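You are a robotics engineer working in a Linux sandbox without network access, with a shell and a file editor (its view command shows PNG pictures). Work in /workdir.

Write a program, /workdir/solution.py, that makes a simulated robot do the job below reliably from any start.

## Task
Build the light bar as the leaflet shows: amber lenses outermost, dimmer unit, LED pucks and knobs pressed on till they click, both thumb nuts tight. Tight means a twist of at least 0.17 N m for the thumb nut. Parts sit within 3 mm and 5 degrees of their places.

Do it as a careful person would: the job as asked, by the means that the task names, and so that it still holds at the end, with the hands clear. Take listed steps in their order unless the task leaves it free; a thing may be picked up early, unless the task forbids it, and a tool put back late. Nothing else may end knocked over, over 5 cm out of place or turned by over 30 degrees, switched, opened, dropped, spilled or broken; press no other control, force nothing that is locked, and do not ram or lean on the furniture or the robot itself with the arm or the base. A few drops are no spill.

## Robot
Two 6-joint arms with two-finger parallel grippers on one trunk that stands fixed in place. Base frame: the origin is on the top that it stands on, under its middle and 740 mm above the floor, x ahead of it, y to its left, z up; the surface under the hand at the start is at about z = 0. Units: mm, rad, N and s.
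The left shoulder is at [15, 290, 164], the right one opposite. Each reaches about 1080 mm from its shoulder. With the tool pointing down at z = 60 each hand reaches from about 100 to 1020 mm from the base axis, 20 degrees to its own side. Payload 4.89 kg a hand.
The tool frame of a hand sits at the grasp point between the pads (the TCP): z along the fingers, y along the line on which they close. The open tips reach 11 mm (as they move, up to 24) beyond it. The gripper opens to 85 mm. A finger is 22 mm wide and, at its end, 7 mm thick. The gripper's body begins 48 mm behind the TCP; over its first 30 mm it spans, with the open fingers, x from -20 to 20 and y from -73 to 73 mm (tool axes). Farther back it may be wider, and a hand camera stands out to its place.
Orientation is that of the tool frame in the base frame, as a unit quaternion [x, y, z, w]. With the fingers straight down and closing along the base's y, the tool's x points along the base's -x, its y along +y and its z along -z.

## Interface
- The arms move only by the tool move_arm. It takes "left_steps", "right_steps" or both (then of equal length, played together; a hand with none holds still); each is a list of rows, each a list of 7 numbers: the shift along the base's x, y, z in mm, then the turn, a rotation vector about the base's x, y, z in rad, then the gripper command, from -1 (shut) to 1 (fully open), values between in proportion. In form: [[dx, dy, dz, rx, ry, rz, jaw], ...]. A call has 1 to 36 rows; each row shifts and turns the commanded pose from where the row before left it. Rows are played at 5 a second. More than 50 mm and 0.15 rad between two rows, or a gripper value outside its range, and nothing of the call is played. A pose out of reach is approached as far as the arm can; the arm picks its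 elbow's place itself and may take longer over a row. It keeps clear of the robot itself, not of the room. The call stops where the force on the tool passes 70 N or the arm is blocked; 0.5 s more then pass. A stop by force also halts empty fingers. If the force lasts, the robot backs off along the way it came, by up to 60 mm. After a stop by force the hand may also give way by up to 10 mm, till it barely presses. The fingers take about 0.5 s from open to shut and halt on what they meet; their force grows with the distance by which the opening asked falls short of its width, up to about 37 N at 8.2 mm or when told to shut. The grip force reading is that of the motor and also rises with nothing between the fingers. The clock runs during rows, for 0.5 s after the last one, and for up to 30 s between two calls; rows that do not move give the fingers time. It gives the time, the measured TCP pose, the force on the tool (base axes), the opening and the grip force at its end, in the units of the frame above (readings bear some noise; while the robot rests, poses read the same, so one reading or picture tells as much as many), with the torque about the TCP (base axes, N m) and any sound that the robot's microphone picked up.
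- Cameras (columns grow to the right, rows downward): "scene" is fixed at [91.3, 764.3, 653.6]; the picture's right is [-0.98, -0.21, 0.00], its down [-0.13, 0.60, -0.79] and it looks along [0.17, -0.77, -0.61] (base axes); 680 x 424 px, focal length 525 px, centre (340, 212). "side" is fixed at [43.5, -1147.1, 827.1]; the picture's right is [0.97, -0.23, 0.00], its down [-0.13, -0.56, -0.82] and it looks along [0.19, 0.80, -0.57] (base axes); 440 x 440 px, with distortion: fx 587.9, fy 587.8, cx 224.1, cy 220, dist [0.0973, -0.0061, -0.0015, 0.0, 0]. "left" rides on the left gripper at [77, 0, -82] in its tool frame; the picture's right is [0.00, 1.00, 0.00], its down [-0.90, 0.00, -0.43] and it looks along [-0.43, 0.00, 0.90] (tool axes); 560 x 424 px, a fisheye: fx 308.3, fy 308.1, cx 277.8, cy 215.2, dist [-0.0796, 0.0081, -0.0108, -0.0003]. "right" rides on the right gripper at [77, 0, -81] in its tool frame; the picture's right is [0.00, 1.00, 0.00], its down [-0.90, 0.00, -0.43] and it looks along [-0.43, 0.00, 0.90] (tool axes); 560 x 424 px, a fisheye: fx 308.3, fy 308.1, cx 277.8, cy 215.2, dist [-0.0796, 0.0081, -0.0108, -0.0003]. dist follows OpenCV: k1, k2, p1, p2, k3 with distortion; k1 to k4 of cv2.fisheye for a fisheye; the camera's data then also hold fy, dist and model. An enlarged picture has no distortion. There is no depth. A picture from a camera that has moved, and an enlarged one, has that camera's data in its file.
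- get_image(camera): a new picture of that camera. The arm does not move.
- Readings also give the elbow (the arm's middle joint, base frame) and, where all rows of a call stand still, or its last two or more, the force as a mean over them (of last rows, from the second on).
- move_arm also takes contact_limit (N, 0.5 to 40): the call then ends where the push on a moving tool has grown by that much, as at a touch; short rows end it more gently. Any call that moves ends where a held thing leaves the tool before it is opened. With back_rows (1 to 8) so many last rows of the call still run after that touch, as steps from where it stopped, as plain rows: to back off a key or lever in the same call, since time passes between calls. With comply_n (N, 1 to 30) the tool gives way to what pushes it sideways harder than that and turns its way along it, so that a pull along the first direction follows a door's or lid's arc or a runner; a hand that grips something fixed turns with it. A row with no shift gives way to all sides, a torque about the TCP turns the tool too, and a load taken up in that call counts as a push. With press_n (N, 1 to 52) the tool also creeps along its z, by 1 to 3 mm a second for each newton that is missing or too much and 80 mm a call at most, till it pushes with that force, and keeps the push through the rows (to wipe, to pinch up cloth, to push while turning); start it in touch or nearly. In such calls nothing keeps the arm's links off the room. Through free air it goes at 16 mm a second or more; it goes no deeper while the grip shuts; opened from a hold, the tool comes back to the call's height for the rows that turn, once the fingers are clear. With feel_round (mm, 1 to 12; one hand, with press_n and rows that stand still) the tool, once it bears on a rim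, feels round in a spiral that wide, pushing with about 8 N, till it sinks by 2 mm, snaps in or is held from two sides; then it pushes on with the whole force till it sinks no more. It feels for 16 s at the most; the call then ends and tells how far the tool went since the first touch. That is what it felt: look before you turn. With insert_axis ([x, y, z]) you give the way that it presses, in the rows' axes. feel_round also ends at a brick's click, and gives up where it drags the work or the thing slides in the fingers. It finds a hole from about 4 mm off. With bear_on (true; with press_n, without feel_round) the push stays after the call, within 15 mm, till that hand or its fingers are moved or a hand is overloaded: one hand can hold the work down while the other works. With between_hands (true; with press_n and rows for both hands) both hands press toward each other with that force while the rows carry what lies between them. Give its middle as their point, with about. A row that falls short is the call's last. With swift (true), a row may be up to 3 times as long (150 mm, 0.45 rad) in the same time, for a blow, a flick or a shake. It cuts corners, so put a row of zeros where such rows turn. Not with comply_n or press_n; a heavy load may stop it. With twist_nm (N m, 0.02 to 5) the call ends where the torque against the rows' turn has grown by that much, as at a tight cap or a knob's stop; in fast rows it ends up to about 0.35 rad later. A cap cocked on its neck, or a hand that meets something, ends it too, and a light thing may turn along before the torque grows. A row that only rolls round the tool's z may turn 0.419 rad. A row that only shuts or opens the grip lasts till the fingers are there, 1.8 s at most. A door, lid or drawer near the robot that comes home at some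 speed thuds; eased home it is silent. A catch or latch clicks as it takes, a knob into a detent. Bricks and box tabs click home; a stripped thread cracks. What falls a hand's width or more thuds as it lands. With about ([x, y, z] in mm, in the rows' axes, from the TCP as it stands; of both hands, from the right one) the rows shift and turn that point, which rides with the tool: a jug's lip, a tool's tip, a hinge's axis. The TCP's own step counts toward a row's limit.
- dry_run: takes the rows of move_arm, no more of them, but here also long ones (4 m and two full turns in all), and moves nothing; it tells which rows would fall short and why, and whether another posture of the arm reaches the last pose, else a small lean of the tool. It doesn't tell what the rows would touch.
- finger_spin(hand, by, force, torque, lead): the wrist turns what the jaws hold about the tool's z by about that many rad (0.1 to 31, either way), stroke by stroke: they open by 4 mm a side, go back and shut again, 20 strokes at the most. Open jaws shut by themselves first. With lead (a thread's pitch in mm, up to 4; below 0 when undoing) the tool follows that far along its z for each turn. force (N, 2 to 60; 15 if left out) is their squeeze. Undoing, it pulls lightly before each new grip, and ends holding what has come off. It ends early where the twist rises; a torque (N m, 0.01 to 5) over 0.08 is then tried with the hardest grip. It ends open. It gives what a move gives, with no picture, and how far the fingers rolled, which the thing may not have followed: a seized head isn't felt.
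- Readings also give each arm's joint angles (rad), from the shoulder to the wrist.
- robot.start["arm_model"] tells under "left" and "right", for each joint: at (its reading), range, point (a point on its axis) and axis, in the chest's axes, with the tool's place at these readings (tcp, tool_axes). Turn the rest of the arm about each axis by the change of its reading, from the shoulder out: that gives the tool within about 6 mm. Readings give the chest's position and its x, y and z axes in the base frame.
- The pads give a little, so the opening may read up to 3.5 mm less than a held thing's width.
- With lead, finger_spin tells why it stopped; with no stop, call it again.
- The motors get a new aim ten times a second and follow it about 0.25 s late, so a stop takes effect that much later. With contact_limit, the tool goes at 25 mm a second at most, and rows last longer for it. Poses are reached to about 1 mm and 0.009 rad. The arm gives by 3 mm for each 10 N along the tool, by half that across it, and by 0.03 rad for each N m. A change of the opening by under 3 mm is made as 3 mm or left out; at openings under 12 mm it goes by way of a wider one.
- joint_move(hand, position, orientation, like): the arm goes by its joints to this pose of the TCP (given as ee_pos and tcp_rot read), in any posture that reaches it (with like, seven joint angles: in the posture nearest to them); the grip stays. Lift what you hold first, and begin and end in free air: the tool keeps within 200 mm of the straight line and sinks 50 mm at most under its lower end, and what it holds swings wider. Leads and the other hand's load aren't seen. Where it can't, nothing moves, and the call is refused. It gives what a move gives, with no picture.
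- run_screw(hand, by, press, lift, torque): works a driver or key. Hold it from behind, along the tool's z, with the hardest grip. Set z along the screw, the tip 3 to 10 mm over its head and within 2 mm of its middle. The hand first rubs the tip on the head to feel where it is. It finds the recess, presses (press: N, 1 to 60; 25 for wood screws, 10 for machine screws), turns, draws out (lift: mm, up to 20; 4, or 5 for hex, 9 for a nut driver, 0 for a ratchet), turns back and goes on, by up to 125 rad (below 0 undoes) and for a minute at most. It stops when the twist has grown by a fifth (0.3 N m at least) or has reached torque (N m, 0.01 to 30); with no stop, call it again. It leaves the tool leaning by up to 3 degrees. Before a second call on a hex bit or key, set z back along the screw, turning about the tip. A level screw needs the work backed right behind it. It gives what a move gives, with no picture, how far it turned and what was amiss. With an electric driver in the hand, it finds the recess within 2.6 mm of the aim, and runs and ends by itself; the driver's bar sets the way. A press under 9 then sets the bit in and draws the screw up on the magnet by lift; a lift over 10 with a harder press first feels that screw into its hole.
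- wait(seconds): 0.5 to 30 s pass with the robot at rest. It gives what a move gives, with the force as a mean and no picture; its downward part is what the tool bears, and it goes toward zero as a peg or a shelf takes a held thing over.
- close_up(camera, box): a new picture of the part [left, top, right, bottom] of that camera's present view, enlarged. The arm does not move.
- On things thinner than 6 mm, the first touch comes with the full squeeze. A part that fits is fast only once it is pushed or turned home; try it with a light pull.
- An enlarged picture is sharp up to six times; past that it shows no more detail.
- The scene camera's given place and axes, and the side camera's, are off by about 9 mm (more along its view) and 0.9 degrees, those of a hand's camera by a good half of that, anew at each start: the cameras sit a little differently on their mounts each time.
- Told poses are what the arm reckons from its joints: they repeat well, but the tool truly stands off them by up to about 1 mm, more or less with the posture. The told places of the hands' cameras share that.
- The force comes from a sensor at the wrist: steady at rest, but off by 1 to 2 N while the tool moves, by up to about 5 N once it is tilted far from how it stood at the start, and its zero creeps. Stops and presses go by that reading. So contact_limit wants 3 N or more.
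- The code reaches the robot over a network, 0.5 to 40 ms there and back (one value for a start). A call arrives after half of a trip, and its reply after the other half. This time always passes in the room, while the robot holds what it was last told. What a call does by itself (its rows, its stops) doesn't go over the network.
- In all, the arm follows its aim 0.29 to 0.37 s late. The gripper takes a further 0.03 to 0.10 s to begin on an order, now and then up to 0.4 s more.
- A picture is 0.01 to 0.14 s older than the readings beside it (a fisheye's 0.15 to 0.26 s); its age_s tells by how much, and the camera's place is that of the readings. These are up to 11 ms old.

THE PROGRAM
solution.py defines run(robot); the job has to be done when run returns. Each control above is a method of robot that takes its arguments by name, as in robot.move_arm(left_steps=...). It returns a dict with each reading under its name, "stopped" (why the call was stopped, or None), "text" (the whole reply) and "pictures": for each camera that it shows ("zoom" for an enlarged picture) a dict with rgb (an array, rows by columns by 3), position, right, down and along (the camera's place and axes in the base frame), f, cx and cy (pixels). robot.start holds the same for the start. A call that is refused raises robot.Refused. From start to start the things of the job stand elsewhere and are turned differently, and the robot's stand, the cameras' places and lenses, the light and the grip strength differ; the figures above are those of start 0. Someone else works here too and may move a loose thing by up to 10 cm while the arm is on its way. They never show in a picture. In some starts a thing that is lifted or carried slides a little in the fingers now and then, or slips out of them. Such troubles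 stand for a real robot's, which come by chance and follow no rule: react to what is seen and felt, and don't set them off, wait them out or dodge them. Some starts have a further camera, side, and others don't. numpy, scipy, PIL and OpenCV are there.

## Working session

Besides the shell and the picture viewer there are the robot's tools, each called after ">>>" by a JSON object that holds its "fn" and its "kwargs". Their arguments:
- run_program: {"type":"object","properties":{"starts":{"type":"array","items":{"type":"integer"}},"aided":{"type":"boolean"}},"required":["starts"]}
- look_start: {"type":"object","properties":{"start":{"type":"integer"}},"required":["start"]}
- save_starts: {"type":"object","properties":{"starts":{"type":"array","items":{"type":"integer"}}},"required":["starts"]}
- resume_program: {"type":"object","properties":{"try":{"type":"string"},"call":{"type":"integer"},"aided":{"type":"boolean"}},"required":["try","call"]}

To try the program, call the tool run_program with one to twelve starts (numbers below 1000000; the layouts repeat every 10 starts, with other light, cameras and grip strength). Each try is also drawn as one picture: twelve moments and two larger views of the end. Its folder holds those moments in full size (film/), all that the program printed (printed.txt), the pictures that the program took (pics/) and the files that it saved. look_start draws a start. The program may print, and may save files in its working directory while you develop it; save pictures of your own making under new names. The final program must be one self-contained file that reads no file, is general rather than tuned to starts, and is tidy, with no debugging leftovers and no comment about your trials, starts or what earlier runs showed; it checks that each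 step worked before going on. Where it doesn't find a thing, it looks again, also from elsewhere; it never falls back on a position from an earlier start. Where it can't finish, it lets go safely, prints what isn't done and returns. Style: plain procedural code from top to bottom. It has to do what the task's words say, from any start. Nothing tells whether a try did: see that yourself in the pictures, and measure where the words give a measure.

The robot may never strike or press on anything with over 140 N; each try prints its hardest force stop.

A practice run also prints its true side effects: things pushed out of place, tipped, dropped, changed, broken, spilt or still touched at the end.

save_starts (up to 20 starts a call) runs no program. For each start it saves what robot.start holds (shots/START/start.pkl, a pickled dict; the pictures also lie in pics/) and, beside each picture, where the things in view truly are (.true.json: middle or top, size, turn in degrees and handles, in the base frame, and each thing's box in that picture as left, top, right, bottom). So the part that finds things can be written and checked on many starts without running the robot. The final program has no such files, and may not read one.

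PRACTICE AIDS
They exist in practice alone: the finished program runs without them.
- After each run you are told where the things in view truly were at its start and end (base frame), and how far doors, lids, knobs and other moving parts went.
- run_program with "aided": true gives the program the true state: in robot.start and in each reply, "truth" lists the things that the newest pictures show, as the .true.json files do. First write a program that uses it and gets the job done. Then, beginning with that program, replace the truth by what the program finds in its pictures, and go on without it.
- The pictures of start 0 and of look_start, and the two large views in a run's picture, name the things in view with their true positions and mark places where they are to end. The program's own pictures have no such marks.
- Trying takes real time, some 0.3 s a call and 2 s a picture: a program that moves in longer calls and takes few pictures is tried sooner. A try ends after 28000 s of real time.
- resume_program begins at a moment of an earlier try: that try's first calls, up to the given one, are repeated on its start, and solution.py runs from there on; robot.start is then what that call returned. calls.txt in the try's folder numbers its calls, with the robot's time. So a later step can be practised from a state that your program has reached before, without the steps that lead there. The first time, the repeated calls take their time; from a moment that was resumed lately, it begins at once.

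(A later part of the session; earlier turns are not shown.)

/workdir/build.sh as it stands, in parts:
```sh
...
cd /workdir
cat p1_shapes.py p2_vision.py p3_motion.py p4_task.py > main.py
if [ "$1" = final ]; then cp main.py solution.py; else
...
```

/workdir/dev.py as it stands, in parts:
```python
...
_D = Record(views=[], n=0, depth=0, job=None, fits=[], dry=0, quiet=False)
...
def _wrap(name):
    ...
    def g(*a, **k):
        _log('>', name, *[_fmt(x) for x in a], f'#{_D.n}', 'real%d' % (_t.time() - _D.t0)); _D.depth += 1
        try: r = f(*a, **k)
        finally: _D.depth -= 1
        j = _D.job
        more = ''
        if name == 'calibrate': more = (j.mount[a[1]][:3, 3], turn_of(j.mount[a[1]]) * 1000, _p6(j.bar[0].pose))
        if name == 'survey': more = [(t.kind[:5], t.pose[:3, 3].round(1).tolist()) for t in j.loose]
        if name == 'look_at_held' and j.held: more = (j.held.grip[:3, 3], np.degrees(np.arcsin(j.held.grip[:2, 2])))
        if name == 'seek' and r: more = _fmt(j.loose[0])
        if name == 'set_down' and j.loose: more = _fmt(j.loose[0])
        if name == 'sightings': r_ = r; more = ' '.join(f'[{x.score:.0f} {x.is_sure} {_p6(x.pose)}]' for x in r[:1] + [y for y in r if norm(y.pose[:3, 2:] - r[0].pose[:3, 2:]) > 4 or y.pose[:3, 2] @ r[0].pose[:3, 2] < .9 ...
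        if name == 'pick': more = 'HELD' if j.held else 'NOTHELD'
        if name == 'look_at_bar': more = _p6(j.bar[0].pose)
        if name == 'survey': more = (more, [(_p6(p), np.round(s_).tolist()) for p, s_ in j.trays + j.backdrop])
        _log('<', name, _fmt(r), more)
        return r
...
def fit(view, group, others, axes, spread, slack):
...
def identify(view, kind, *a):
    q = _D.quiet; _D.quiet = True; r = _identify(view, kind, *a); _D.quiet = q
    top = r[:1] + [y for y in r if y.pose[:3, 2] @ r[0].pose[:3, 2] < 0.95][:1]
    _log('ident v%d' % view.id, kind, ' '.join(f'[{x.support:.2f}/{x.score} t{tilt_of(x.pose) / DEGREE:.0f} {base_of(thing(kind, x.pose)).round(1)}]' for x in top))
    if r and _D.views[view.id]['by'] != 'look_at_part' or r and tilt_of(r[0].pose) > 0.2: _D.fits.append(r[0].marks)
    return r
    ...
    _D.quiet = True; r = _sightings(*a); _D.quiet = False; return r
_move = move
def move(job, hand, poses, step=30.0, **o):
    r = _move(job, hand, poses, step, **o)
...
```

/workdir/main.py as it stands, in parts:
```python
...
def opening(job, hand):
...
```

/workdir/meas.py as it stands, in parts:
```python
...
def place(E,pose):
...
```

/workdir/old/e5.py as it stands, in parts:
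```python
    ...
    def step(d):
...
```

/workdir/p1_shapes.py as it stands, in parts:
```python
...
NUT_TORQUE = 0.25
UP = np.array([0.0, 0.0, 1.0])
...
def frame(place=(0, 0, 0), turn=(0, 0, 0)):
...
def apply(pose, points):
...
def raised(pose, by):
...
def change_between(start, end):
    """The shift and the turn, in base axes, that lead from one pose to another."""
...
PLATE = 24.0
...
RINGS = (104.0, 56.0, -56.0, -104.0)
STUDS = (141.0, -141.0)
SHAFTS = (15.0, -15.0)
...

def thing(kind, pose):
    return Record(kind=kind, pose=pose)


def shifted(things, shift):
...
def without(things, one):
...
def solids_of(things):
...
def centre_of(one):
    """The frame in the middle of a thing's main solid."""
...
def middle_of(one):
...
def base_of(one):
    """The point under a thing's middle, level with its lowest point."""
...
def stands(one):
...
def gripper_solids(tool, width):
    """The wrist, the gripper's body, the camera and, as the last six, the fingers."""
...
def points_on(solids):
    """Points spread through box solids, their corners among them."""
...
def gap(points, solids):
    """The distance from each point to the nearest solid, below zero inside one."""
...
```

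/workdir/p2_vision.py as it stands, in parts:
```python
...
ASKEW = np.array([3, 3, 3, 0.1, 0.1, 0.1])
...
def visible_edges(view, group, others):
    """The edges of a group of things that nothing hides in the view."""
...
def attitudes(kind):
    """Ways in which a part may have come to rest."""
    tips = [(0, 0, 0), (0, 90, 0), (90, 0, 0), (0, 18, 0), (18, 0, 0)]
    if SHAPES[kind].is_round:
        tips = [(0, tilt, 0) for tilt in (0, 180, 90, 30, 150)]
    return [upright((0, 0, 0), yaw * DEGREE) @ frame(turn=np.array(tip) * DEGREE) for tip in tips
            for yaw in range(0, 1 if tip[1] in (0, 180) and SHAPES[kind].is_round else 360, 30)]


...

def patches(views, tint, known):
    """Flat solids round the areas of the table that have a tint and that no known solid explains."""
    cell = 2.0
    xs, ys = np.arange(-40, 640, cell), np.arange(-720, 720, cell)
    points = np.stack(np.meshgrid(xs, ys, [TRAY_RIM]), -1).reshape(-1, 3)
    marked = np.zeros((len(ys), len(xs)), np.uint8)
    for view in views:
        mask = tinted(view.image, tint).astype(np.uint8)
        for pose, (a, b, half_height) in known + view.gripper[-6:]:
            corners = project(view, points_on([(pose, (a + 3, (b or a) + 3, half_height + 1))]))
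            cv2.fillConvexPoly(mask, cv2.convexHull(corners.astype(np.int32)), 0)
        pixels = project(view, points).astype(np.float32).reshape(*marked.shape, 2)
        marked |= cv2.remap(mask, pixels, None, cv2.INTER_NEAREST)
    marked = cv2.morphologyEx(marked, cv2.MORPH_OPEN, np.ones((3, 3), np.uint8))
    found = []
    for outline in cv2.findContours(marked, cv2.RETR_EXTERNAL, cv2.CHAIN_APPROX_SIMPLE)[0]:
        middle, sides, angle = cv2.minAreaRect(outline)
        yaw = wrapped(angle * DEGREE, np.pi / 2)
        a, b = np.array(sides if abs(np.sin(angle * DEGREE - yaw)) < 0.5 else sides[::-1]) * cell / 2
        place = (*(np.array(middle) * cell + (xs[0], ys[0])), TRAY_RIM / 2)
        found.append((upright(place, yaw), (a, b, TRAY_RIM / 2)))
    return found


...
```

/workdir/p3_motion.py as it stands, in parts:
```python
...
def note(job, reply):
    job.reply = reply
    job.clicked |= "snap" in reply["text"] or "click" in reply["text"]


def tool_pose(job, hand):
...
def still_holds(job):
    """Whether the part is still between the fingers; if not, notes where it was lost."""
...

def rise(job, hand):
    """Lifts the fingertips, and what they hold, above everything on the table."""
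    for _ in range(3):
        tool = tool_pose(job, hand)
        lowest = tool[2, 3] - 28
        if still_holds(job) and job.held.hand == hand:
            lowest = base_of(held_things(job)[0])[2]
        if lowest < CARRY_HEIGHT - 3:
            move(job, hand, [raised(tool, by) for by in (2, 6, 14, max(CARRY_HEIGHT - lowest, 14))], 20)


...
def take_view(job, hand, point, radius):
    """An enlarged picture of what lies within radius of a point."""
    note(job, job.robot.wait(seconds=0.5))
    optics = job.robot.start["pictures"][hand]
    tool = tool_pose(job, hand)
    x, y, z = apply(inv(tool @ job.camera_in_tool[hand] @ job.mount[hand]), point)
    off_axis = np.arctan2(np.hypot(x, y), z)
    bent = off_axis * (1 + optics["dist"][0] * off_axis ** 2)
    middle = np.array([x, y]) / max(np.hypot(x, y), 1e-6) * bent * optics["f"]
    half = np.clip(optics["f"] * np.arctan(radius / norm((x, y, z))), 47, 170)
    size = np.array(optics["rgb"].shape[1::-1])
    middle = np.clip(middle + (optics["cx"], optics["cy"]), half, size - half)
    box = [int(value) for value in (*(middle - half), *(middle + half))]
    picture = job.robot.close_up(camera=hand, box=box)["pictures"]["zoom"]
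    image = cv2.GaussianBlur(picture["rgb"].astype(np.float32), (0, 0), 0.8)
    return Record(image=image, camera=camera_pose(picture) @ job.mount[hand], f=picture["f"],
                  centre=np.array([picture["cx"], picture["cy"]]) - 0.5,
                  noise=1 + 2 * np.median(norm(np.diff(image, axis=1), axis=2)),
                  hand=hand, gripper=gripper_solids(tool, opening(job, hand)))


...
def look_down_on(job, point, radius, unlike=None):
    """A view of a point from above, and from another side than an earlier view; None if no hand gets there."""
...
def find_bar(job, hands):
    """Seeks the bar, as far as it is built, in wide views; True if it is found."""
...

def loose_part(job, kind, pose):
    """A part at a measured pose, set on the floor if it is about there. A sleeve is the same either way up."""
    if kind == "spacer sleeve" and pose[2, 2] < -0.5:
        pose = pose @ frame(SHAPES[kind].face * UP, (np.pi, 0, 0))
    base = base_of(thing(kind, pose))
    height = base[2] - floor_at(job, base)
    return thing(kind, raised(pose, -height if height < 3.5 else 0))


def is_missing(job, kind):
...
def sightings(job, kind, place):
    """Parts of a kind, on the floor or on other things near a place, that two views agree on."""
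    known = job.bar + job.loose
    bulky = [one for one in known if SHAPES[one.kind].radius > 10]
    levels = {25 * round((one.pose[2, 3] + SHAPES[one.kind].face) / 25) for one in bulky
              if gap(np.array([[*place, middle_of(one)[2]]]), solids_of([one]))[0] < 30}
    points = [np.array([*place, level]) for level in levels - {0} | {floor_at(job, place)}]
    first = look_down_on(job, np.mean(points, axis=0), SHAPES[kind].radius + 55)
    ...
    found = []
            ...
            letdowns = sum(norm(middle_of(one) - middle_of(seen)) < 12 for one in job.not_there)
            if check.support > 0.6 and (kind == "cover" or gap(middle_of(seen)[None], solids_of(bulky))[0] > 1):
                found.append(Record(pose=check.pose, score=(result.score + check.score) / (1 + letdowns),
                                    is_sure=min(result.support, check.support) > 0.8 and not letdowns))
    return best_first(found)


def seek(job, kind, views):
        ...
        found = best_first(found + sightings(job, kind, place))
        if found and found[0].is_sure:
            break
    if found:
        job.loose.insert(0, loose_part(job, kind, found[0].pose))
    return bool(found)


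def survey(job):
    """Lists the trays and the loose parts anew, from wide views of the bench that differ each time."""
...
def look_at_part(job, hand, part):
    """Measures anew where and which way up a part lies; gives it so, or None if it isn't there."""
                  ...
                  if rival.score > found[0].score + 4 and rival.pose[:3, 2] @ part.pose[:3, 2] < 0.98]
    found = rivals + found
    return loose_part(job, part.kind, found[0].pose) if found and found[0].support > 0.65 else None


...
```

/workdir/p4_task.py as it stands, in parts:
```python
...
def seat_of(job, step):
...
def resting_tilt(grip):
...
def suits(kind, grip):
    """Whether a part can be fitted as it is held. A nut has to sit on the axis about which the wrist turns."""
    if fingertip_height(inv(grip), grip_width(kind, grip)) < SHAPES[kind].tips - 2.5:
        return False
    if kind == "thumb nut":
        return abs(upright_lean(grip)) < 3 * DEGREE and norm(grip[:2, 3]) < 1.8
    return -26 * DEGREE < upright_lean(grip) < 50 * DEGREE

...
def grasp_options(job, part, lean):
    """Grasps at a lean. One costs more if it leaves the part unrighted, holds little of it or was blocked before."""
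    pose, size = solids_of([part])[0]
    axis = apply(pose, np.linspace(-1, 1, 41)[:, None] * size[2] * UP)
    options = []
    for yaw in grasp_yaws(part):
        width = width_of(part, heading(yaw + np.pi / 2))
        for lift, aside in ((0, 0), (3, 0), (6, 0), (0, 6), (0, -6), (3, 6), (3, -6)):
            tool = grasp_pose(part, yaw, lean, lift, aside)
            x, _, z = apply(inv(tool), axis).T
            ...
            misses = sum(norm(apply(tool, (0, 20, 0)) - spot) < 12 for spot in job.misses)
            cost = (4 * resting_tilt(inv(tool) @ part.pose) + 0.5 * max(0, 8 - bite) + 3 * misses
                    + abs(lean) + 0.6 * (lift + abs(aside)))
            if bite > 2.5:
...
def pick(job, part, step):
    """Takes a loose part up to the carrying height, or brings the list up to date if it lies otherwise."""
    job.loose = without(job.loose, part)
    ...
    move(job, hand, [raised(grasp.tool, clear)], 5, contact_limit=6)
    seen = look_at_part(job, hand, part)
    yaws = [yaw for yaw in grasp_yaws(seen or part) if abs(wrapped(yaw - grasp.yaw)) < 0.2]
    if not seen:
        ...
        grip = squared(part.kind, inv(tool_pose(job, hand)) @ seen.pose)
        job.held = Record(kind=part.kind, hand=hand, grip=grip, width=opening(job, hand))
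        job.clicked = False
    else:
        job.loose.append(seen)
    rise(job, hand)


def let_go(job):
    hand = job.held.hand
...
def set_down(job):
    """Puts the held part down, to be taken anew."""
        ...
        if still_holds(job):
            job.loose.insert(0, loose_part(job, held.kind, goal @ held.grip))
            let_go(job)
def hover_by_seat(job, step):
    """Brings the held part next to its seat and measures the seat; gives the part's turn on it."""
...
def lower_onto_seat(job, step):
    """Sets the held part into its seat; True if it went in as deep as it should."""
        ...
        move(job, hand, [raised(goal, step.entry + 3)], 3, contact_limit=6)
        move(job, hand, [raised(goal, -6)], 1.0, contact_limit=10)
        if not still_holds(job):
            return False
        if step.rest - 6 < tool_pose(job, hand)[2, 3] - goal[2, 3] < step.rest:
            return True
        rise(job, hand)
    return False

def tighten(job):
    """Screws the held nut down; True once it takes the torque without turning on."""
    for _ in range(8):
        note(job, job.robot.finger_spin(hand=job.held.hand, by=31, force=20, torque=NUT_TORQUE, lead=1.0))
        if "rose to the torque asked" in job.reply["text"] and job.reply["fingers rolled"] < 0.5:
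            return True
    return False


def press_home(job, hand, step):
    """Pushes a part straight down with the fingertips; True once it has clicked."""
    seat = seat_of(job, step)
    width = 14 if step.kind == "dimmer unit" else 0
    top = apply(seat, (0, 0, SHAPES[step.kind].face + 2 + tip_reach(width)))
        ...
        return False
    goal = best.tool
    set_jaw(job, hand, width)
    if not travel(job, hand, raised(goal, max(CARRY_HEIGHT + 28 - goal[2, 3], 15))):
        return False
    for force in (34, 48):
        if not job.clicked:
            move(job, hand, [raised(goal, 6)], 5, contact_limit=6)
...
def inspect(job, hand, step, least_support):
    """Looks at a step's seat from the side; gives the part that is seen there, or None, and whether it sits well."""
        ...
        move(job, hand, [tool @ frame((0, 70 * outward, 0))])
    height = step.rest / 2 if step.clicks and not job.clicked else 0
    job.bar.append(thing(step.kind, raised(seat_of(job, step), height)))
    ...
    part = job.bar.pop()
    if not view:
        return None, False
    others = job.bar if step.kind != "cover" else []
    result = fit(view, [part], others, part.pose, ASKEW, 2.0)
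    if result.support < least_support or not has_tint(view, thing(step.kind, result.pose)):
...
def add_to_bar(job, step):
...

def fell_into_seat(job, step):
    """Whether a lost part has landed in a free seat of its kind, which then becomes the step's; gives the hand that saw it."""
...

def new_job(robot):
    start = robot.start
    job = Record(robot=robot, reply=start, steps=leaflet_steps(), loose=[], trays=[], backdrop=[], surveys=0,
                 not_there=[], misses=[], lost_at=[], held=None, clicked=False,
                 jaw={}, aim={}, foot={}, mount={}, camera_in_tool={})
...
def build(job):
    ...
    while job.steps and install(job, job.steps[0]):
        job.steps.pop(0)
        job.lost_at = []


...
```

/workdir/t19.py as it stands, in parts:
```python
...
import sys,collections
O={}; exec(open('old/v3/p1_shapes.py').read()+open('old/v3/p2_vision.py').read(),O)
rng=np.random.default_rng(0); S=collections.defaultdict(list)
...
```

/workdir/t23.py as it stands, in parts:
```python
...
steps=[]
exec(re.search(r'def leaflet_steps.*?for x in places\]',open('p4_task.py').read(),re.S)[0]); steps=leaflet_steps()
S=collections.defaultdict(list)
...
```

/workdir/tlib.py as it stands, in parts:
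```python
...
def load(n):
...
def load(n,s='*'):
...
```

```bash
cd /workdir && mkdir -p old/v4 && cp p1_shapes.py p2_vision.py p3_motion.py p4_task.py old/v4/ && python3 - <<'EOF'
import re
def sub(path, old, new, count=1):
    s = open(path).read()
    assert s.count(old) >= 1, (path, old)
    if count == 1: assert s.count(old) == 1, (path, old, s.count(old))
    open(path, 'w').write(s.replace(old, new))

# things carry how well they were measured
sub('p1_shapes.py', '''def thing(kind, pose):
    return Record(kind=kind, pose=pose)
''', '''def thing(kind, pose, is_sure=False):
    """is_sure: its pose has been measured so well that it may be taken unseen."""
    return Record(kind=kind, pose=pose, is_sure=is_sure)
''')
sub('p2_vision.py', 'for tilt in (0, 180, 90, 30, 150)]', 'for tilt in range(0, 181, 30)]')
sub('p2_vision.py', '''def patches(views''', '''def would_hide(view, one, known):
    """Whether a thing would cover much of a known one that the view shows whole."""
    for other in known:
        rest = without(known, other)
        if norm(middle_of(other) - middle_of(one)) < 40:
            shown, left = (len(visible_edges(view, [other], rest + cover)) for cover in ([], [one]))
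            if left < 0.6 * shown and fit(view, [other], rest, centre_of(other), ASKEW, 2.5).support > 0.8:
                return True
    return False


def patches(views''')

p3 = 'p3_motion.py'
sub(p3, 'job.clicked |= ', 'job.is_home |= ')
sub(p3, '''def rise(job, hand):''', '''def force_at_rest(job, hand):
    note(job, job.robot.wait(seconds=0.5))
    return job.reply[f"{hand}_contact_force"][2]


def is_fast(job):
    """Tries the held part with a light pull; True, with the hand back where it was, if it doesn't come away."""
    hand = job.held.hand
    start = tool_pose(job, hand)
    move(job, hand, [raised(start, 8)], 2)
    if force_at_rest(job, hand) > job.tare - 3:
        return False
    move(job, hand, [start], 2)
    return True


def rise(job, hand):''')
sub(p3, '''    note(job, job.robot.wait(seconds=0.5))
    optics =''', '''    job.tare = force_at_rest(job, hand)
    optics =''')
sub(p3, '''def loose_part(job, kind, pose):''', '''def loose_part(job, kind, pose, support):''')
sub(p3, '''    return thing(kind, raised(pose, -height if height < 3.5 else 0))''',
        '''    return thing(kind, raised(pose, -height if height < 3.5 else 0), support > 0.75)''')
sub(p3, '''            if check.support > 0.6 and (kind == "cover" or gap(middle_of(seen)[None], solids_of(bulky))[0] > 1):
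                found.append(Record(pose=check.pose, score=(result.score + check.score) / (1 + letdowns),
                                    is_sure=min(result.support, check.support) > 0.8 and not letdowns))
''', '''            fits_in = kind == "cover" or gap(middle_of(seen)[None], solids_of(bulky))[0] > 1
            if check.support > 0.6 and fits_in and not would_hide(view, seen, known):
                found.append(Record(pose=check.pose, score=(result.score + check.score) / (1 + letdowns),
                                    support=min(result.support, check.support), letdowns=letdowns))
''')
sub(p3, '''        if found and found[0].is_sure:''', '''        if found and found[0].support > 0.8 and not found[0].letdowns:''')
sub(p3, '''loose_part(job, kind, found[0].pose))
    return bool(found)''', '''loose_part(job, kind, found[0].pose, found[0].support))
    return bool(found)''')
sub(p3, '''    found = rivals + found
    return loose_part(job, part.kind, found[0].pose) if found and found[0].support > 0.65 else None
''', '''    for best in (rivals + found)[:1]:
        if best.support > 0.65:
            return loose_part(job, part.kind, best.pose, best.support)
    return None
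''')

p4 = 'p4_task.py'
sub(p4, '''    """Grasps at a lean. One costs more if it leaves the part unrighted, holds little of it or was blocked before."""
    pose, size = solids_of([part])[0]
    axis = apply(pose, np.linspace(-1, 1, 41)[:, None] * size[2] * UP)
''', '''    """Grasps at a lean.

    One costs more if it leaves the part unrighted, holds little of it, meets what it lies on or was blocked before.
    """
    pose, size = solids_of([part])[0]
    axis = apply(pose, np.linspace(-1, 1, 41)[:, None] * size[2] * UP)
    beneath = [solid for solid in solids_of(job.bar + job.loose) if gap(base_of(part)[None], [solid])[0] < 1.5]
''')
sub(p4, '''            cost = (4 * resting_tilt(inv(tool) @ part.pose) + 0.5 * max(0, 8 - bite) + 3 * misses
''', '''            clash = -gap(points_on(gripper_solids(tool, width)[-6::3]), beneath).min(initial=0)
            cost = (4 * resting_tilt(inv(tool) @ part.pose) + 0.5 * max(0, 8 - bite) + 3 * (clash + misses)
''')
sub(p4, '''    """Takes a loose part up to the carrying height, or brings the list up to date if it lies otherwise."""''',
        '''    """Grips a loose part, or brings the list up to date if it lies otherwise."""''')
sub(p4, '''    seen = look_at_part(job, hand, part)
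    yaws =''', '''    seen = look_at_part(job, hand, part) or part.is_sure and thing(part.kind, part.pose)
    yaws =''')
sub(p4, '''        job.clicked = False
    else:
        job.loose.append(seen)
    rise(job, hand)
''', '''    else:
        job.loose.append(seen)
    if not job.held:
        rise(job, hand)
''')
sub(p4, 'loose_part(job, held.kind, goal @ held.grip))', 'loose_part(job, held.kind, goal @ held.grip, 0))')
sub(p4, '''        move(job, hand, [raised(goal, -6)], 1.0, contact_limit=10)
        if not still_holds(job):
            return False
        if step.rest - 6 < tool_pose(job, hand)[2, 3] - goal[2, 3] < step.rest:
            return True
''', '''        touched = not move(job, hand, [raised(goal, -6)], 1.0, contact_limit=10)
        if not still_holds(job):
            return False
        if touched and tool_pose(job, hand)[2, 3] - goal[2, 3] < step.rest or is_fast(job):
            return True
''')
s = open(p4).read()
a, b = s.index('def tighten(job):'), s.index('def press_home(')
s = s[:a] + '''def tighten(job):
    """Screws the held nut down till it takes the torque without turning on. The bar may slide along with the hand."""
    hand = job.held.hand
    start = tool_pose(job, hand)
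    for _ in range(8):
        note(job, job.robot.finger_spin(hand=hand, by=31, force=20, torque=NUT_TORQUE, lead=1.0))
        job.is_home = "rose to the torque asked" in job.reply["text"] and job.reply["fingers rolled"] < 0.5
        if job.is_home:
            job.bar = shifted(job.bar, frame(change_between(start, tool_pose(job, hand))[:3] * (1, 1, 0)))
            return


''' + s[b:]
s = s.replace('''    """Pushes a part straight down with the fingertips; True once it has clicked."""''', '''    """Pushes a part straight down with the fingertips till it clicks."""''')
s = s.replace('''            break
    else:
        return False
    goal = best.tool''', '''            break
    else:
        return
    goal = best.tool''')
s = s.replace('''goal[2, 3], 15))):
        return False
    for force in (34, 48):
        if not job.clicked:''', '''goal[2, 3], 15))):
        return
    for force in (34, 48):
        if not job.is_home:''')
s = s.replace('''    rise(job, hand)
    return job.clicked
''', '''    rise(job, hand)
''')
s = s.replace('if step.clicks and not job.clicked else 0', 'if step.fixing and not job.is_home else 0')
s = s.replace('''    if not view:
        return None, False
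    others = job.bar if''', '''    if not view:
        find_bar(job, [hand])
        return None, False
    others = job.bar if''')
a, b = s.index('def fell_into_seat('), s.index('def new_job(')
s = s[:a] + '''def claim_seat(job, step, place):
    """Makes the free seat of its kind at a place the step's own; False if there is none."""
    for other in job.steps:
        if other.kind == step.kind and norm(seat_of(job, other)[:2, 3] - place[:2]) < 12:
            step.x, other.x = other.x, step.x
            return True
    return False


def fell_into_seat(job, step):
    """Looks whether a lost part stands in a free seat of its kind, and claims that; gives the hand that saw it."""
    for other in [other for other in job.steps if other.kind == step.kind]:
        view = look_down_on(job, seat_of(job, other)[:3, 3], 70)
        part, sits_well = inspect(job, view.hand, other, 0.78) if view else (None, False)
        part = sits_well and look_at_part(job, view.hand, part)
        if part and stands(part) and claim_seat(job, step, middle_of(part)):
            return view.hand
    return None


def bring_to_seat(job, step):
    """One attempt to get a part into a step's seat; gives the hand that is there then, or None."""
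    if not still_holds(job) and is_missing(job, step.kind):
        hand = job.lost_at and fell_into_seat(job, step)
        if hand:
            return hand
        survey(job)
    for part in [part for part in job.loose if part.kind == step.kind and not job.held][:1]:
        pick(job, part, step)
        job.is_home = False
        if job.held and is_fast(job):
            if suits(step.kind, job.held.grip) and claim_seat(job, step, middle_of(part)):
                job.is_home = step.fixing == "click"
                return job.held.hand
            job.not_there.append(part)
            let_go(job)
    if still_holds(job) and lower_onto_seat(job, step):
        return job.held.hand
    if still_holds(job):
        set_down(job)
    return None


def install(job, step):
    """Fits one part; True once it is seen in its seat, and has clicked or is tight where it must."""
    job.is_home, job.lost_at = False, []
    for _ in range(16):
        hand = bring_to_seat(job, step)
        if not hand:
            continue
        if job.held:
            if step.fixing == "screw":
                tighten(job)
            let_go(job)
        part, sits_well = inspect(job, hand, step, 0.6)
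        if sits_well and step.fixing == "click" and not job.is_home:
            press_home(job, hand, step)
        if sits_well and (job.is_home or not step.fixing):
            add_to_bar(job, step)
            return True
        if part:
            job.loose.insert(0, part)
        else:
            job.lost_at.insert(0, seat_of(job, step)[:2, 3])
    return False


def leaflet_steps():
    """Each part in the leaflet's order: what takes it, its places along the bar, its height,
    how far above that it begins to go in and may come to rest, and how it is fixed."""
    table = [("dimmer unit", "heat sink", (0.0,), PLATE, 5, 4.5, "click"),
             ("LED puck", "heat sink", RINGS, PLATE, 4, 3.5, "click"),
             ("reflector cup", "heat sink", RINGS, PLATE, 5, 1.8, None),
             ("amber lens", "reflector cup", RINGS[::3], PLATE + 28.5, 6, 2.5, None),
             ("opal lens", "reflector cup", RINGS[1:3], PLATE + 28.5, 6, 2.5, None),
             ("spacer sleeve", "peg", STUDS, PLATE, 55, 4, None),
             ("cover", "heat sink", (0.0,), PLATE, 12, 4, None),
             ("thumb nut", "peg", STUDS, PLATE + 46, 9, 8, "screw"),
             ("knob", "peg", SHAFTS, PLATE + 47, 9, 5, "click")]
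    return [Record(kind=kind, on=on, x=x, z=z, entry=entry, rest=rest, fixing=fixing)
            for kind, on, places, z, entry, rest, fixing in table for x in places]


''' + s[b:]
s = s.replace('held=None, clicked=False,', 'held=None, is_home=False, tare=0.0,')
s = s.replace('''        job.steps.pop(0)
        job.lost_at = []
''', '''        job.steps.pop(0)
''')
open(p4, 'w').write(s)
EOF
grep -n "clicked\|\.clicks" p*.py; sed -n '/^def lower_onto_seat/,/^def tighten/p' p4_task.py; grep -n "clicked\|is_sure" dev.py summ.py x3.py
```

```text
p4_task.py:399:    """Fits one part; True once it is seen in its seat, and has clicked or is tight where it must."""
def lower_onto_seat(job, step):
    """Sets the held part into its seat; True if it went in as deep as it should."""
    held = job.held
    hand = held.hand
    for offset in ((0, 0), (0, 0), (0.9, 0), (-0.9, 0), (0, 0.9), (0, -0.9)):
        spin = hover_by_seat(job, step) if suits(step.kind, held.grip) else None
        if spin is None:
            return False
        seat = seat_of(job, step) @ frame((*offset, 0))
        move(job, hand, [raised(placing_pose(seat, spin, held.grip), CARRY_HEIGHT - seat[2, 3])])
        move(job, hand, [raised(placing_pose(seat, spin, held.grip), step.entry + 8)], 5, contact_limit=6)
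        if not (still_holds(job) and look_at_held(job) and suits(step.kind, held.grip)):
            return False
        goal = placing_pose(seat, spin, held.grip)
        move(job, hand, [raised(goal, step.entry + 3)], 3, contact_limit=6)
        touched = not move(job, hand, [raised(goal, -6)], 1.0, contact_limit=10)
        if not still_holds(job):
            return False
        if touched and tool_pose(job, hand)[2, 3] - goal[2, 3] < step.rest or is_fast(job):
            return True
        rise(job, hand)
    return False


def tighten(job):
dev.py:54:        if name == 'sightings': r_ = r; more = ' '.join(f'[{x.score:.0f} {x.is_sure} {_p6(x.pose)}]' for x in r[:1] + [y for y in r if norm(y.pose[:3, 2:] - r[0].pose[:3, 2:]) > 4 or y.pose[:3, 2] @ r[0].pose[:3, 2] < .9][:1])
```

```bash
cd /workdir && ls; cat tlib.py; cat summ.py; ls runs 2>/dev/null | tail -5
```

```text
__pycache__
build.sh
cal0.pkl
dev.py
explib.py
main.py
meas.py
mont.py
old
p1_shapes.py
p2_vision.py
p3_motion.py
p4_task.py
pics
plot.py
runs
shots
show.py
solution.py
start0
summ.py
t1.py
t10.py
t11.py
t12.py
t13.py
t14.py
t15.py
t16.py
t17.py
t18.py
t19.py
t2.py
t20.py
t21.py
t22.py
t23.py
t3.py
t4.py
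t5.py
t6.py
t7.py
t8.py
t9.py
tlib.py
trace.txt
v
x1.py
x2.py
x3.py
import pickle,time,glob
exec(open('/workdir/p1_shapes.py').read()+open('/workdir/p2_vision.py').read())
from mont import mont
np.set_printoptions(precision=2,suppress=True,linewidth=200)
def load(n):
    V,F=pickle.load(open(glob.glob(f'/workdir/runs/{n:03d}_*')[0]+'/views.pkl','rb'))
    return V,F
def mk(d):
    v=Record(**d); v.image=cv2.GaussianBlur(cv2.imdecode(d['png'],1)[...,::-1].astype(np.float32),(0,0),0.8)
    v.bar=[Record(kind=k,pose=p) for k,p in d['bar']]; v.loose=[Record(kind=k,pose=p) for k,p in d['loose']]
    return v

def load(n,s='*'):
    return pickle.load(open(glob.glob(f'/workdir/runs/{n:03d}_start{s}')[0]+'/views.pkl','rb'))

def overlay(v,part,others=[],scale=1):
    im=cv2.imdecode(v.png,1).copy()
    e=visible_edges(v,[part],list(others))
    if len(e):
        fin=max(2.0,0.4*pixels_per_mm(v,e[:,:3].mean(0))); m=match_edges(v,e,np.eye(4),fin)
        good={tuple(p) for p,r in zip(m.points,misfit(v,m,np.eye(4))) if abs(r)<.45*fin}
        for p,q in zip(e[:,:3],project(v,e[:,:3])):
            cv2.circle(im,tuple(int(round(x*16)) for x in q),26,(0,255,0) if tuple(p) in good else (0,0,255),-1,cv2.LINE_AA,4)
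    return im
import sys,re,glob
# one line per install; anomalies listed
for d in sorted(glob.glob(f'runs/{int(sys.argv[1]):03d}_*')):
    if len(sys.argv)>3 and not d.endswith('start'+sys.argv[3]): continue
    full=len(sys.argv)>2 and sys.argv[2]=='f'
    L=(open(d+'/log.txt').read()+open(d+'/printed.txt').read()).split('\n'); print('==',d,[l for l in L if l.startswith(('END','Not done','The ','A call','Trace'))])
    cur=None;out=[];inheld=False
    def flush():
        if cur and (full or cur['odd']): print(' ',cur['name'][:22].ljust(22),' '.join(cur['s']))
    for l in L:
        t=l.strip()
        if t.startswith('< calibrate') and full: print(' ',t[:150])
        if t.startswith('> install'): flush(); cur=dict(name=t[11:].split(' #')[0],s=['#'+t.split('#')[1].split()[0]],odd=False); last=None
        if not cur: continue
        s=cur['s']
        if t.startswith('< plan_grasp'):
            m=re.search(r'\((\w+),(-?[\d.]+),(-?[\d.]+),(\d+),(-?\d+)',t)
            s.append(f'{m[1][0].upper()}{round(float(m[3])*57.3)}'+(f'/{m[4]},{m[5]}' if m[4]+m[5]!='00' else '') if m else 'NOPLAN'); cur['odd']|=not m
        m=re.match(r'fit v(\d+) (.*?) (\d+) sup ([\d.]+)/(\d+) \[(.*?)\] \[(.*?)\]',t)
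        if m and not (inheld and last and last[1]==m[1] and float(m[4])*int(m[5])<=1.1*float(last[4])*int(last[5])): last=m
        if t.startswith('> look_at_held'): inheld=True
        if t.startswith('< look_at_held'): inheld=False
        if t.startswith('< look_at_held'):
            x=[float(a) for a in last[6].split()]; r=[float(a) for a in last[7].split()]
            big=abs(x[0])>1.5 or abs(x[2])>1.5 or abs(r[1])>2 or float(last[4])<.75 or 'False' in t
            s.append(f'held[v{last[1]} {last[4]} x{x[0]:.1f} z{x[2]:.1f} r{r[1]:.1f}]'+('!' if big else '')); cur['odd']|=big
        if t.startswith('< look_at_bar'):
            s.append(f'bar{last[4]}' + ('NONE' if 'None' in t else '')); cur['odd']|='None' in t or float(last[4])<.68
        if t.startswith('< hover_by_seat') and last[3]=='1' and last[2]!='heat sink':
            s.append(f'{last[2][:3]}[{last[4]} {" ".join("%.1f"%float(a) for a in last[6].split()[:2])}]')
        if t.startswith('err'): err=t
        if t.startswith('< lower_onto_seat'):
            try:
                z=float(re.search(r'\[(.*?)\]',err)[1].split()[2])-6; s.append(f'h={z:.1f}')
            except Exception: pass
            if 'False' in t: s.append('LOWERFAIL'); cur['odd']=True
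        if t.startswith('> hover_by_seat'):
            cur['n']=cur.get('n',0)+1
            if cur['n']>1:
                cur['odd']=True
                try: s.append('RETRY(h=%.1f)'%(float(re.search(r'\[(.*?)\]',err)[1].split()[2])-6))
                except Exception: s.append('RETRY')
        if t.startswith('< inspect'):
            s.append(f'insp[v{last[1]} {last[4]} {" ".join("%.1f"%float(a) for a in last[6].split())}]'+('' if 'True' in t else 'BAD')); cur['odd']|='True' not in t
        if t.startswith('< look_at_part') and 'None' not in t:
            tl=float(re.search(r'([-\d.]+)\]',t)[1])
            if tl>3: s.append(f'seen(t{tl:.0f})'); cur['odd']=True
        if t.startswith('DROP'): s.append(t); cur['odd']=True
        if t.startswith('< seek'): s.append('SEEK'+re.sub(r'\.\d+','',t[6:])); cur['odd']=True
        if t.startswith('< look_at_part None'): s.append('GONE'); cur['odd']=True
        if t.startswith('< pick') and 'NOTHELD' in t: s.append('PICKFAIL'); cur['odd']=True
        if t.startswith('< fell_into_seat') and 'None' not in t: s.append('INSEAT')
        if t.startswith('> survey'): s.append('SURVEY'); cur['odd']=True
        if t.startswith('< set_down'): s.append('SETDOWN'+re.sub(r'\.\d+','',t[t.find('['):] if '[' in t else '')); cur['odd']=True
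        if t.startswith('> find_bar'): s.append('FINDBAR'); cur['odd']=True
        if t.startswith('< install False') or t.startswith('< press_home False') or t.startswith('< tighten False'): s.append(t[2:].upper()); cur['odd']=True
        m=re.search(r'fingers rolled: ([-\d.]+)',t)
        if m: s.append('r%.1f'%float(m[1]))
        m=re.search(r'heard: ([^|]*)',t)
        if m: s.append('~'+m[1].strip()); cur['odd']|=m[1].strip()!='snap'
        m=re.search(r'stopped[^|]*',t)
        if m and t.startswith('#') and 'contact' not in m[0] and 'torque asked' not in m[0]: s.append('{'+t.split()[0]+' '+m[0][:90]+'}'); cur['odd']=True
    flush()
019_start37
019_start38
019_start39
019_start40
019_start43
```

```bash
cd /workdir && python3 - <<'EOF'
def sub(path, old, new):
    s = open(path).read()
    assert s.count(old) == 1, (path, old, s.count(old))
    open(path, 'w').write(s.replace(old, new))
p4 = 'p4_task.py'
sub(p4, '''        spin = hover_by_seat(job, step) if suits(step.kind, held.grip) else None
''', '''        rise(job, hand)
        spin = hover_by_seat(job, step) if still_holds(job) and suits(step.kind, held.grip) else None
''')
sub(p4, '''            return True
        rise(job, hand)
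    return False


def tighten''', '''            return True
    return False


def tighten''')
sub(p4, '''width=opening(job, hand))
    else:
        job.loose.append(seen)
    if not job.held:
        rise(job, hand)
''', '''width=opening(job, hand))
        job.is_home = False
        return
    else:
        job.loose.append(seen)
    rise(job, hand)
''')
sub(p4, '''        pick(job, part, step)
        job.is_home = False
''', '''        pick(job, part, step)
''')
sub('dev.py', '{x.is_sure}', '{x.support:.2f}')
sub('dev.py', "        if name == 'pick':", "        if name == 'is_fast': more = 'pull %.1f' % (j.tare - _D.force)\n        if name == 'pick':")
sub('dev.py', "_move = move\n", "_force_at_rest = force_at_rest\ndef force_at_rest(*a):\n    _D.force = _force_at_rest(*a); return _D.force\n_move = move\n")
sub('summ.py', "        if t.startswith('DROP')", "        if t.startswith('< is_fast'):\n            p=float(t.split()[-1]); s.append(f'p{p:.1f}'+('FAST' if 'True' in t else '')); cur['odd']|=abs(p)>1.5\n        if t.startswith('DROP')")
open('trace.txt','a').write(' is_fast\n')
EOF
cat t22.py; python3 summ.py 19 x 39 | cut -c1-1500; python3 summ.py 19 x 40 | cut -c1-1500
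```

```text
from tlib import *
import sys
ims=[];lab=[]
def go(run,st,i,kind,place,reach,others=True):
    V,F=load(run,st); v=mk(V[i]); t=time.time()
    if place is None:
        f=max([f for f in F if f[0]==i and f[1][0][0]==kind],key=lambda f:f[2]*f[3]); place=base_of(thing(*f[1][0])); place[2]=0
    r=identify(v,kind,np.array(place,float),v.bar+v.loose,reach)
    print(st,i,kind,'%.1fs'%(time.time()-t),*[f'[{x.support:.2f}/{x.score} {x.pose[:3,2].round(2)} {base_of(thing(kind,x.pose)).round(1)}]' for x in r[:1]+[y for y in r if y.pose[:3,2]@r[0].pose[:3,2]<0.9][:1]])
    ims.append(overlay(v,thing(kind,r[0].pose),v.bar) if r else cv2.imdecode(v.png,1)); lab.append(f'{st}:{i}')
if __name__=='__main__':
    for i in (158,159,165,166,167,172,188,190,197,198,200): go(18,'30',i,'knob',None,12)
    ims.clear(); lab.clear()
    go(18,'34',20,'dimmer unit',(306.6,189.5,0),12); go(18,'34',25,'dimmer unit',(300,180,0),45)
    go(18,'32',74,'amber lens',(191,25,64),45)
    mont(ims,3,'v/a.png',600,lab)
== runs/019_start39 ['Not done: amber lens, opal lens, opal lens, spacer sleeve, spacer sleeve, cover, thumb nut, thumb nut, knob, knob', 'END calls 1388 dry 409 views 250 real 6027 bar 15']
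  dimmer unit@0.0        #50 L30 DROP[318,189,134] dim[0.36 -0.5 -0.1] h=-5.7 LOWERFAIL bar0.74 insp[v17 0.42 -0.1 1.1 -2.9]BAD SURVEY L0 seen(t22) PICKFAIL L22 seen(t22) RETRY(h=-5.2) bar0.97 held[v25 0.90 x-0.3 z-0.1 r0.1] h=1.3 bar0.97 insp[v26 0.85 0.8 0.1 -0.5] ~snap
  LED puck@-56.0         #279 L15 DROP[216,281,125] PICKFAIL bar0.83 insp[v37 0.56 -0.9 -0.1 3.2]BAD bar0.76 insp[v39 0.58 -1.0 -0.1 2.4]BAD SURVEY L15 bar0.93 held[v46 1.00 x-0.2 z0.2 r-0.0] h=1.0 bar0.91 insp[v47 0.99 -0.2 -0.1 -0.6] ~snap
  reflector cup@104.0    #425 L0 bar0.88 DROP[236,123,84] h=-5.4 LOWERFAIL bar0.86 insp[v55 0.93 -0.2 0.1 -0.3] INSEAT bar0.85 insp[v56 0.93 -0.2 0.1 -0.3]
  amber lens@-104.0      #554 R7 bar0.77 ref[0.93 0.0 0.1] held[v75 0.96 x-0.1 z0.7 r-0.2] DROP[218,-81,80] RETRY(h=-4.5) bar0.49NONE FINDBAR bar0.51NONE FINDBAR bar0.51NONE FINDBAR h=-4.5 LOWERFAIL held[v82 0.95 x1.4 z-4.2 r0.3]! SETDOWN[319, -149, 0, 90, 0] R0 GONE PICKFAIL SURVEY SEEK False SURVEY SEEK False SURVEY SEEK True amber lens[231, 80, 54, -0, 0] L0 GONE PICKFAIL SURVEY SEEK False SURVEY SEEK False SURVEY SEEK False SURVEY SEEK False SURVEY SEEK False SURVEY SEEK True amber lens[231, 76, 47, 0, 8] L22/3,0 seen(t180) PICKFAIL L-30 seen(t179) h=-6.5 LOWERFAIL held[v249 0.41 x1.1 z0.4 r0.7]! SETDOWN[253, 293, 23, -135, 90] INSTALL FALSE
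== runs/019_start40 ['Not done: amber lens, opal lens, opal lens, spacer sleeve, spacer sleeve, cover, thumb nut, thumb nut, knob, knob', 'END calls 1141 dry 348 views 200 real 5394 bar 15']
  LED puck@56.0          #160 L0 bar0.96 held[v25 1.00 x0.1 z-0.1 r0.4] DROP[232,23,55] h=2.4 bar0.92 insp[v26 1.00 -0.2 -0.1 -0.5] ~snap
  reflector cup@104.0    #262 L0 bar0.89 held[v37 0.86 x0.4 z-0.1 r-0.0] DROP[239,72,57] h=0.0 bar0.85 insp[v38 0.89 0.0 -0.0 -0.1]
  amber lens@104.0       #366 R0 DROP[292,6,123] amb[0.23 0.4 -0.3] h=-6.7 LOWERFAIL bar0.69 insp[v53 0.78 3.6 0.8 2.4]BAD bar0.69 insp[v55 0.73 -3.2 -1.0 1.2]BAD SURVEY R7 RETRY(h=-6.6) bar0.77 ref[0.91 0.0 0.0] held[v62 0.91 x-0.3 z0.3 r-0.3] h=-0.4 bar0.72 insp[v63 0.88 0.5 0.5 -0.8]
  amber lens@-104.0      #441 R0 seen(t180) PICKFAIL R-30 GONE PICKFAIL SURVEY SEEK True amber lens[284, -51, 19, 133, 167] NOPLAN PICKFAIL SURVEY SEEK True amber lens[285, -50, 0, 0, 0] R0 seen(t180) PICKFAIL R-30 GONE PICKFAIL SURVEY SEEK True amber lens[285, -50, 0, 0, 0] R0 seen(t180) PICKFAIL R-30 GONE PICKFAIL SURVEY SEEK True amber lens[233, 26, 51, -0, 8] L0 GONE PICKFAIL SURVEY SEEK True amber lens[284, -50, 19, 152, 169] NOPLAN PICKFAIL SURVEY SEEK True amber lens[218, -89, 50, 0, 8] R0 GONE PICKFAIL SURVEY SEEK True amber lens[284, -51, 0, -0, 0] R0 seen(t180) PICKFAIL R-30 GONE PICKFAIL INSTALL FALSE
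```

```bash
cd /workdir && grep -n "sightings" runs/019_start40/log.txt | cut -c1-220 | head -80; echo; grep -n "sightings" runs/019_start39/log.txt | grep -v "()" | grep "<" | cut -c1-220 | head -40
```

```text
415:      > sightings  amber lens [286.0, -52.0] #482 real950
418:      < sightings (R,R,R,R) [68 False [284.75, -51.18, 12.59, 133.43, 167.21]] [68 False [284.77, -50.85, -1.25, -0.0, 0.38]]
419:      > sightings  amber lens [230.13, -4.73] #490 real970
426:      < sightings (R,R) [58 False [284.7, -50.88, -1.1, 0.0, 0.3]] [46 False [284.47, -50.93, 14.74, 156.82, 172.53]]
427:      > sightings  amber lens [223.45, -60.33] #498 real1042
434:      < sightings (R) [54 False [284.84, -50.99, 17.94, 171.71, 179.75]]
435:      > sightings  amber lens [236.81, 50.87] #506 real1144
444:      < sightings (R) [37 False [233.63, 25.93, 51.28, -0.54, 7.78]]
445:      > sightings  amber lens [216.77, -115.93] #515 real1230
452:      < sightings () 
453:      > sightings  amber lens [243.49, 106.47] #524 real1284
462:      < sightings () 
463:      > sightings  amber lens [210.09, -171.53] #533 real1344
470:      < sightings () 
479:      > sightings  amber lens [286.0, -51.0] #556 real1445
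482:      < sightings (R,R,R,R) [69 False [285.05, -50.8, -1.41, 0.0, 0.73]] [60 False [284.9, -50.9, 12.35, 133.45, 167.39]]
483:      > sightings  amber lens [230.13, -4.73] #564 real1513
490:      < sightings (R,R) [56 False [284.56, -50.7, -1.15, 0.0, 0.34]]
491:      > sightings  amber lens [223.45, -60.33] #572 real1618
498:      < sightings (R,R) [57 False [284.88, -51.4, 18.37, -165.25, 179.74]]
499:      > sightings  amber lens [236.81, 50.87] #580 real1744
508:      < sightings (R) [40 False [233.54, 21.98, 45.81, 0.35, 8.1]]
509:      > sightings  amber lens [216.77, -115.93] #589 real1895
516:      < sightings () 
517:      > sightings  amber lens [243.49, 106.47] #598 real2012
526:      < sightings () 
527:      > sightings  amber lens [210.09, -171.53] #607 real2178
534:      < sightings () 
555:      > sightings  amber lens [285.0, -50.0] #657 real2457
560:      < sightings (R,R,R,R) [43 False [285.0, -50.95, -1.38, 0.0, 0.96]] [41 False [285.09, -51.03, 12.91, 133.55, 169.31]]
561:      > sightings  amber lens [230.13, -4.73] #665 real2565
568:      < sightings (R,R,R) [39 False [284.5, -50.87, 13.86, 165.79, 171.49]] [38 False [284.69, -50.87, -1.2, 0.0, 0.47]]
569:      > sightings  amber lens [223.45, -60.33] #673 real2630
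576:      < sightings (R,R) [36 False [284.66, -51.18, 18.29, 165.15, 179.81]]
577:      > sightings  amber lens [236.81, 50.87] #681 real2706
586:      < sightings (R) [37 False [233.52, 25.41, 50.61, -0.46, 6.75]]
587:      > sightings  amber lens [216.77, -115.93] #690 real2814
594:      < sightings () 
595:      > sightings  amber lens [243.49, 106.47] #699 real2895
604:      < sightings () 
605:      > sightings  amber lens [210.09, -171.53] #708 real3010
612:      < sightings () 
633:      > sightings  amber lens [285.0, -50.0] #758 real3200
638:      < sightings (R,R,R,R) [32 False [285.03, -50.54, -1.41, 0.0, 0.99]] [31 False [285.13, -50.71, 12.95, 133.44, 169.17]]
639:      > sightings  amber lens [230.13, -4.73] #766 real3278
646:      < sightings (R,R,R) [30 False [284.52, -50.95, -1.18, 0.0, 0.33]] [21 False [284.38, -50.96, 13.81, 156.94, 171.34]]
647:      > sightings  amber lens [223.45, -60.33] #774 real3346
654:      < sightings (R,R,R) [30 False [284.68, -51.16, 18.23, 165.17, 179.7]]
655:      > sightings  amber lens [236.81, 50.87] #782 real3428
664:      < sightings (R) [36 False [233.6, 26.11, 51.6, -0.59, 8.23]]
665:      > sightings  amber lens [216.77, -115.93] #791 real3497
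672:      < sightings () 
673:      > sightings  amber lens [243.49, 106.47] #800 real3547
682:      < sightings () 
683:      > sightings  amber lens [210.09, -171.53] #809 real3625
690:      < sightings () 
702:      > sightings  amber lens [285.0, -50.0] #859 real3741
707:      < sightings (R,R,R,R) [34 False [284.89, -50.82, 12.95, 152.48, 169.44]] [33 False [284.82, -50.67, -1.42, 0.0, 0.88]]
708:      > sightings  amber lens [230.13, -4.73] #867 real3812
715:      < sightings (R,R) [29 False [284.77, -50.64, -1.07, 0.0, 0.36]] [18 False [284.17, -50.82, 17.51, 156.76, 175.71]]
716:      > sightings  amber lens [223.45, -60.33] #875 real3878
723:      < sightings (R) [29 False [284.8, -51.44, 18.53, 164.84, 179.65]]
724:      > sightings  amber lens [236.81, 50.87] #883 real3940
733:      < sightings () 
734:      > sightings  amber lens [216.77, -115.93] #892 real4009
741:      < sightings (R) [33 False [218.66, -90.16, 51.41, 0.59, 8.61]]
742:      > sightings  amber lens [243.49, 106.47] #901 real4059
751:      < sightings () 
752:      > sightings  amber lens [210.09, -171.53] #910 real4139
759:      < sightings () 
768:      > sightings  amber lens [286.0, -53.0] #933 real4244
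771:      < sightings (R,R,R,R) [35 False [284.94, -50.75, -1.4, 0.0, 0.77]] [31 False [284.83, -50.83, 12.37, 133.33, 166.49]]
772:      > sightings  amber lens [230.13, -4.73] #941 real4281
779:      < sightings (R,R,R,R) [30 False [284.75, -50.93, 18.1, 166.55, 179.92]] [28 False [284.76, -50.89, -1.19, 0.0, 0.37]]
780:      > sightings  amber lens [223.45, -60.33] #949 real4336
787:      < sightings (R,R,R) [29 False [284.62, -51.06, 18.33, 165.14, 179.71]]
788:      > sightings  amber lens [236.81, 50.87] #957 real4398
797:      < sightings (R) [16 False [232.85, 23.59, 46.93, -0.43, 12.79]]
798:      > sightings  amber lens [216.77, -115.93] #966 real4481
805:      < sightings (R) [52 False [218.75, -89.9, 50.66, 0.52, 8.1]]

642:      < sightings (R) [70 False [231.61, 80.87, 54.85, -0.01, 0.35]]
1009:      < sightings (R) [38 False [231.68, 76.49, 47.27, 0.31, 8.25]]
```

```bash
cd /workdir && sed -n 395,420p runs/019_start40/log.txt | cut -c1-200; python3 - <<'EOF'
from tlib import *
V,F=load(19,'40')
print([(i,v['call'],v['by']) for i,v in enumerate(V) if 440<v['call']<545])
V,F=load(19,'39')
print([(i,v['call'],v['by']) for i,v in enumerate(V) if v['by']=='look_down_on'][:5])
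EOF
sed -n 636,643p runs/019_start39/log.txt | cut -c1-200;  sed -n 1003,1010p runs/019_start39/log.txt | cut -c1-200
```

```text
< install True 
> install  amber lens@-104.0 #441 real860
  > pick  amber lens[285.18, -52.55, 0.0, 90.0, 0.0] amber lens@-104.0 #441 real860
    > plan_grasp  amber lens[285.18, -52.55, 0.0, 90.0, 0.0] amber lens@-104.0 #441 real860
    < plan_grasp (right,0.00,0.00,0,0,rank2.1) 
    > look_at_part  right amber lens[285.18, -52.55, 0.0, 90.0, 0.0] #445 real864
      fit v64 amber lens 1 sup 0.76/66 [ 0.16 -0.8  -1.68] [-0.1  -0.03  0.  ] res 0.12
      fit v64 amber lens 1 sup 0.26/96 [-0.54  0.12  0.13] [-0.07  0.04 -0.  ] res 1.06
      ident v64 amber lens [0.92/91 t180 [284.5 -50.8  -0.2]] [0.79/38 t1 [284.5 -50.8  -1.9]]
    < look_at_part amber lens[284.51, -50.8, 17.53, -0.0, 179.84] 
  < pick None NOTHELD
  > pick  amber lens[284.51, -50.8, 17.53, -0.0, 179.84] amber lens@-104.0 #448 real876
    > plan_grasp  amber lens[284.51, -50.8, 17.53, -0.0, 179.84] amber lens@-104.0 #448 real876
    < plan_grasp (right,3.40,-0.52,0,0,rank11.5) 
    > look_at_part  right amber lens[284.51, -50.8, 17.53, -0.0, 179.84] #465 real906
      ident v65 amber lens 
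    < look_at_part None 
  < pick None NOTHELD
  > survey  #468 real913
    > seek  amber lens (v66,v67,v68,v69) #482 real949
      > sightings  amber lens [286.0, -52.0] #482 real950
        ident v70 amber lens [0.79/71 t166 [285.2 -48.8  -6.6]] [0.93/69 t0 [284.8 -50.9  -1.4]]
        ident v71 amber lens [0.90/66 t1 [285.  -51.1  -1.4]] [0.81/51 t21 [285.  -51.3  -5.8]]
      < sightings (R,R,R,R) [68 False [284.75, -51.18, 12.59, 133.43, 167.21]] [68 False [284.77, -50.85, -1.25, -0.0, 0.38]]
      > sightings  amber lens [230.13, -4.73] #490 real970
        ident v72 amber lens 
[(63, 441, 'look_at_bar'), (64, 447, 'look_at_part'), (65, 467, 'look_at_part'), (66, 472, 'overview'), (67, 475, 'overview'), (68, 479, 'overview'), (69, 482, 'overview'), (70, 486, 'look_down_on'), (71, 490, 'look_down_on'), (72, 494, 'look_down_on'), (73, 498, 'look_down_on'), (74, 502, 'look_down_on'), (75, 506, 'look_down_on'), (76, 511, 'look_down_on'), (77, 515, 'look_down_on'), (78, 520, 'look_down_on'), (79, 524, 'look_down_on'), (80, 529, 'look_down_on'), (81, 533, 'look_down_on'), (82, 538, 'look_down_on'), (83, 542, 'look_down_on')]
[(16, 114, 'look_down_on'), (36, 317, 'look_down_on'), (38, 323, 'look_down_on'), (54, 445, 'look_down_on'), (88, 639, 'look_down_on')]
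        ident v130 amber lens 
        ident v130 amber lens 
        ident v131 amber lens 
        ident v131 amber lens [0.86/16 t174 [232.2 123.3  27.5]] [0.76/13 t17 [237.   70.1  20.4]]
        ident v131 amber lens [1.00/58 t0 [228.6  77.9  54.8]]
        ident v131 amber lens [0.70/32 t1 [232.6 123.4  57.5]]
      < sightings (R) [70 False [231.61, 80.87, 54.85, -0.01, 0.35]]
      > sightings  amber lens [219.39, -61.77] #822 real2886
        ident v239 amber lens 
        ident v239 amber lens 
        ident v240 amber lens 
        ident v240 amber lens [0.93/25 t160 [237.5  69.8  25. ]] [0.91/18 t174 [232.5 123.2  26.8]]
        ident v240 amber lens [1.00/58 t0 [228.8  77.8  54.8]]
        ident v240 amber lens [0.76/42 t8 [232.8 123.5  54.8]]
      < sightings (R) [38 False [231.68, 76.49, 47.27, 0.31, 8.25]]
      > sightings  amber lens [219.39, -61.77] #1285 real5767
```

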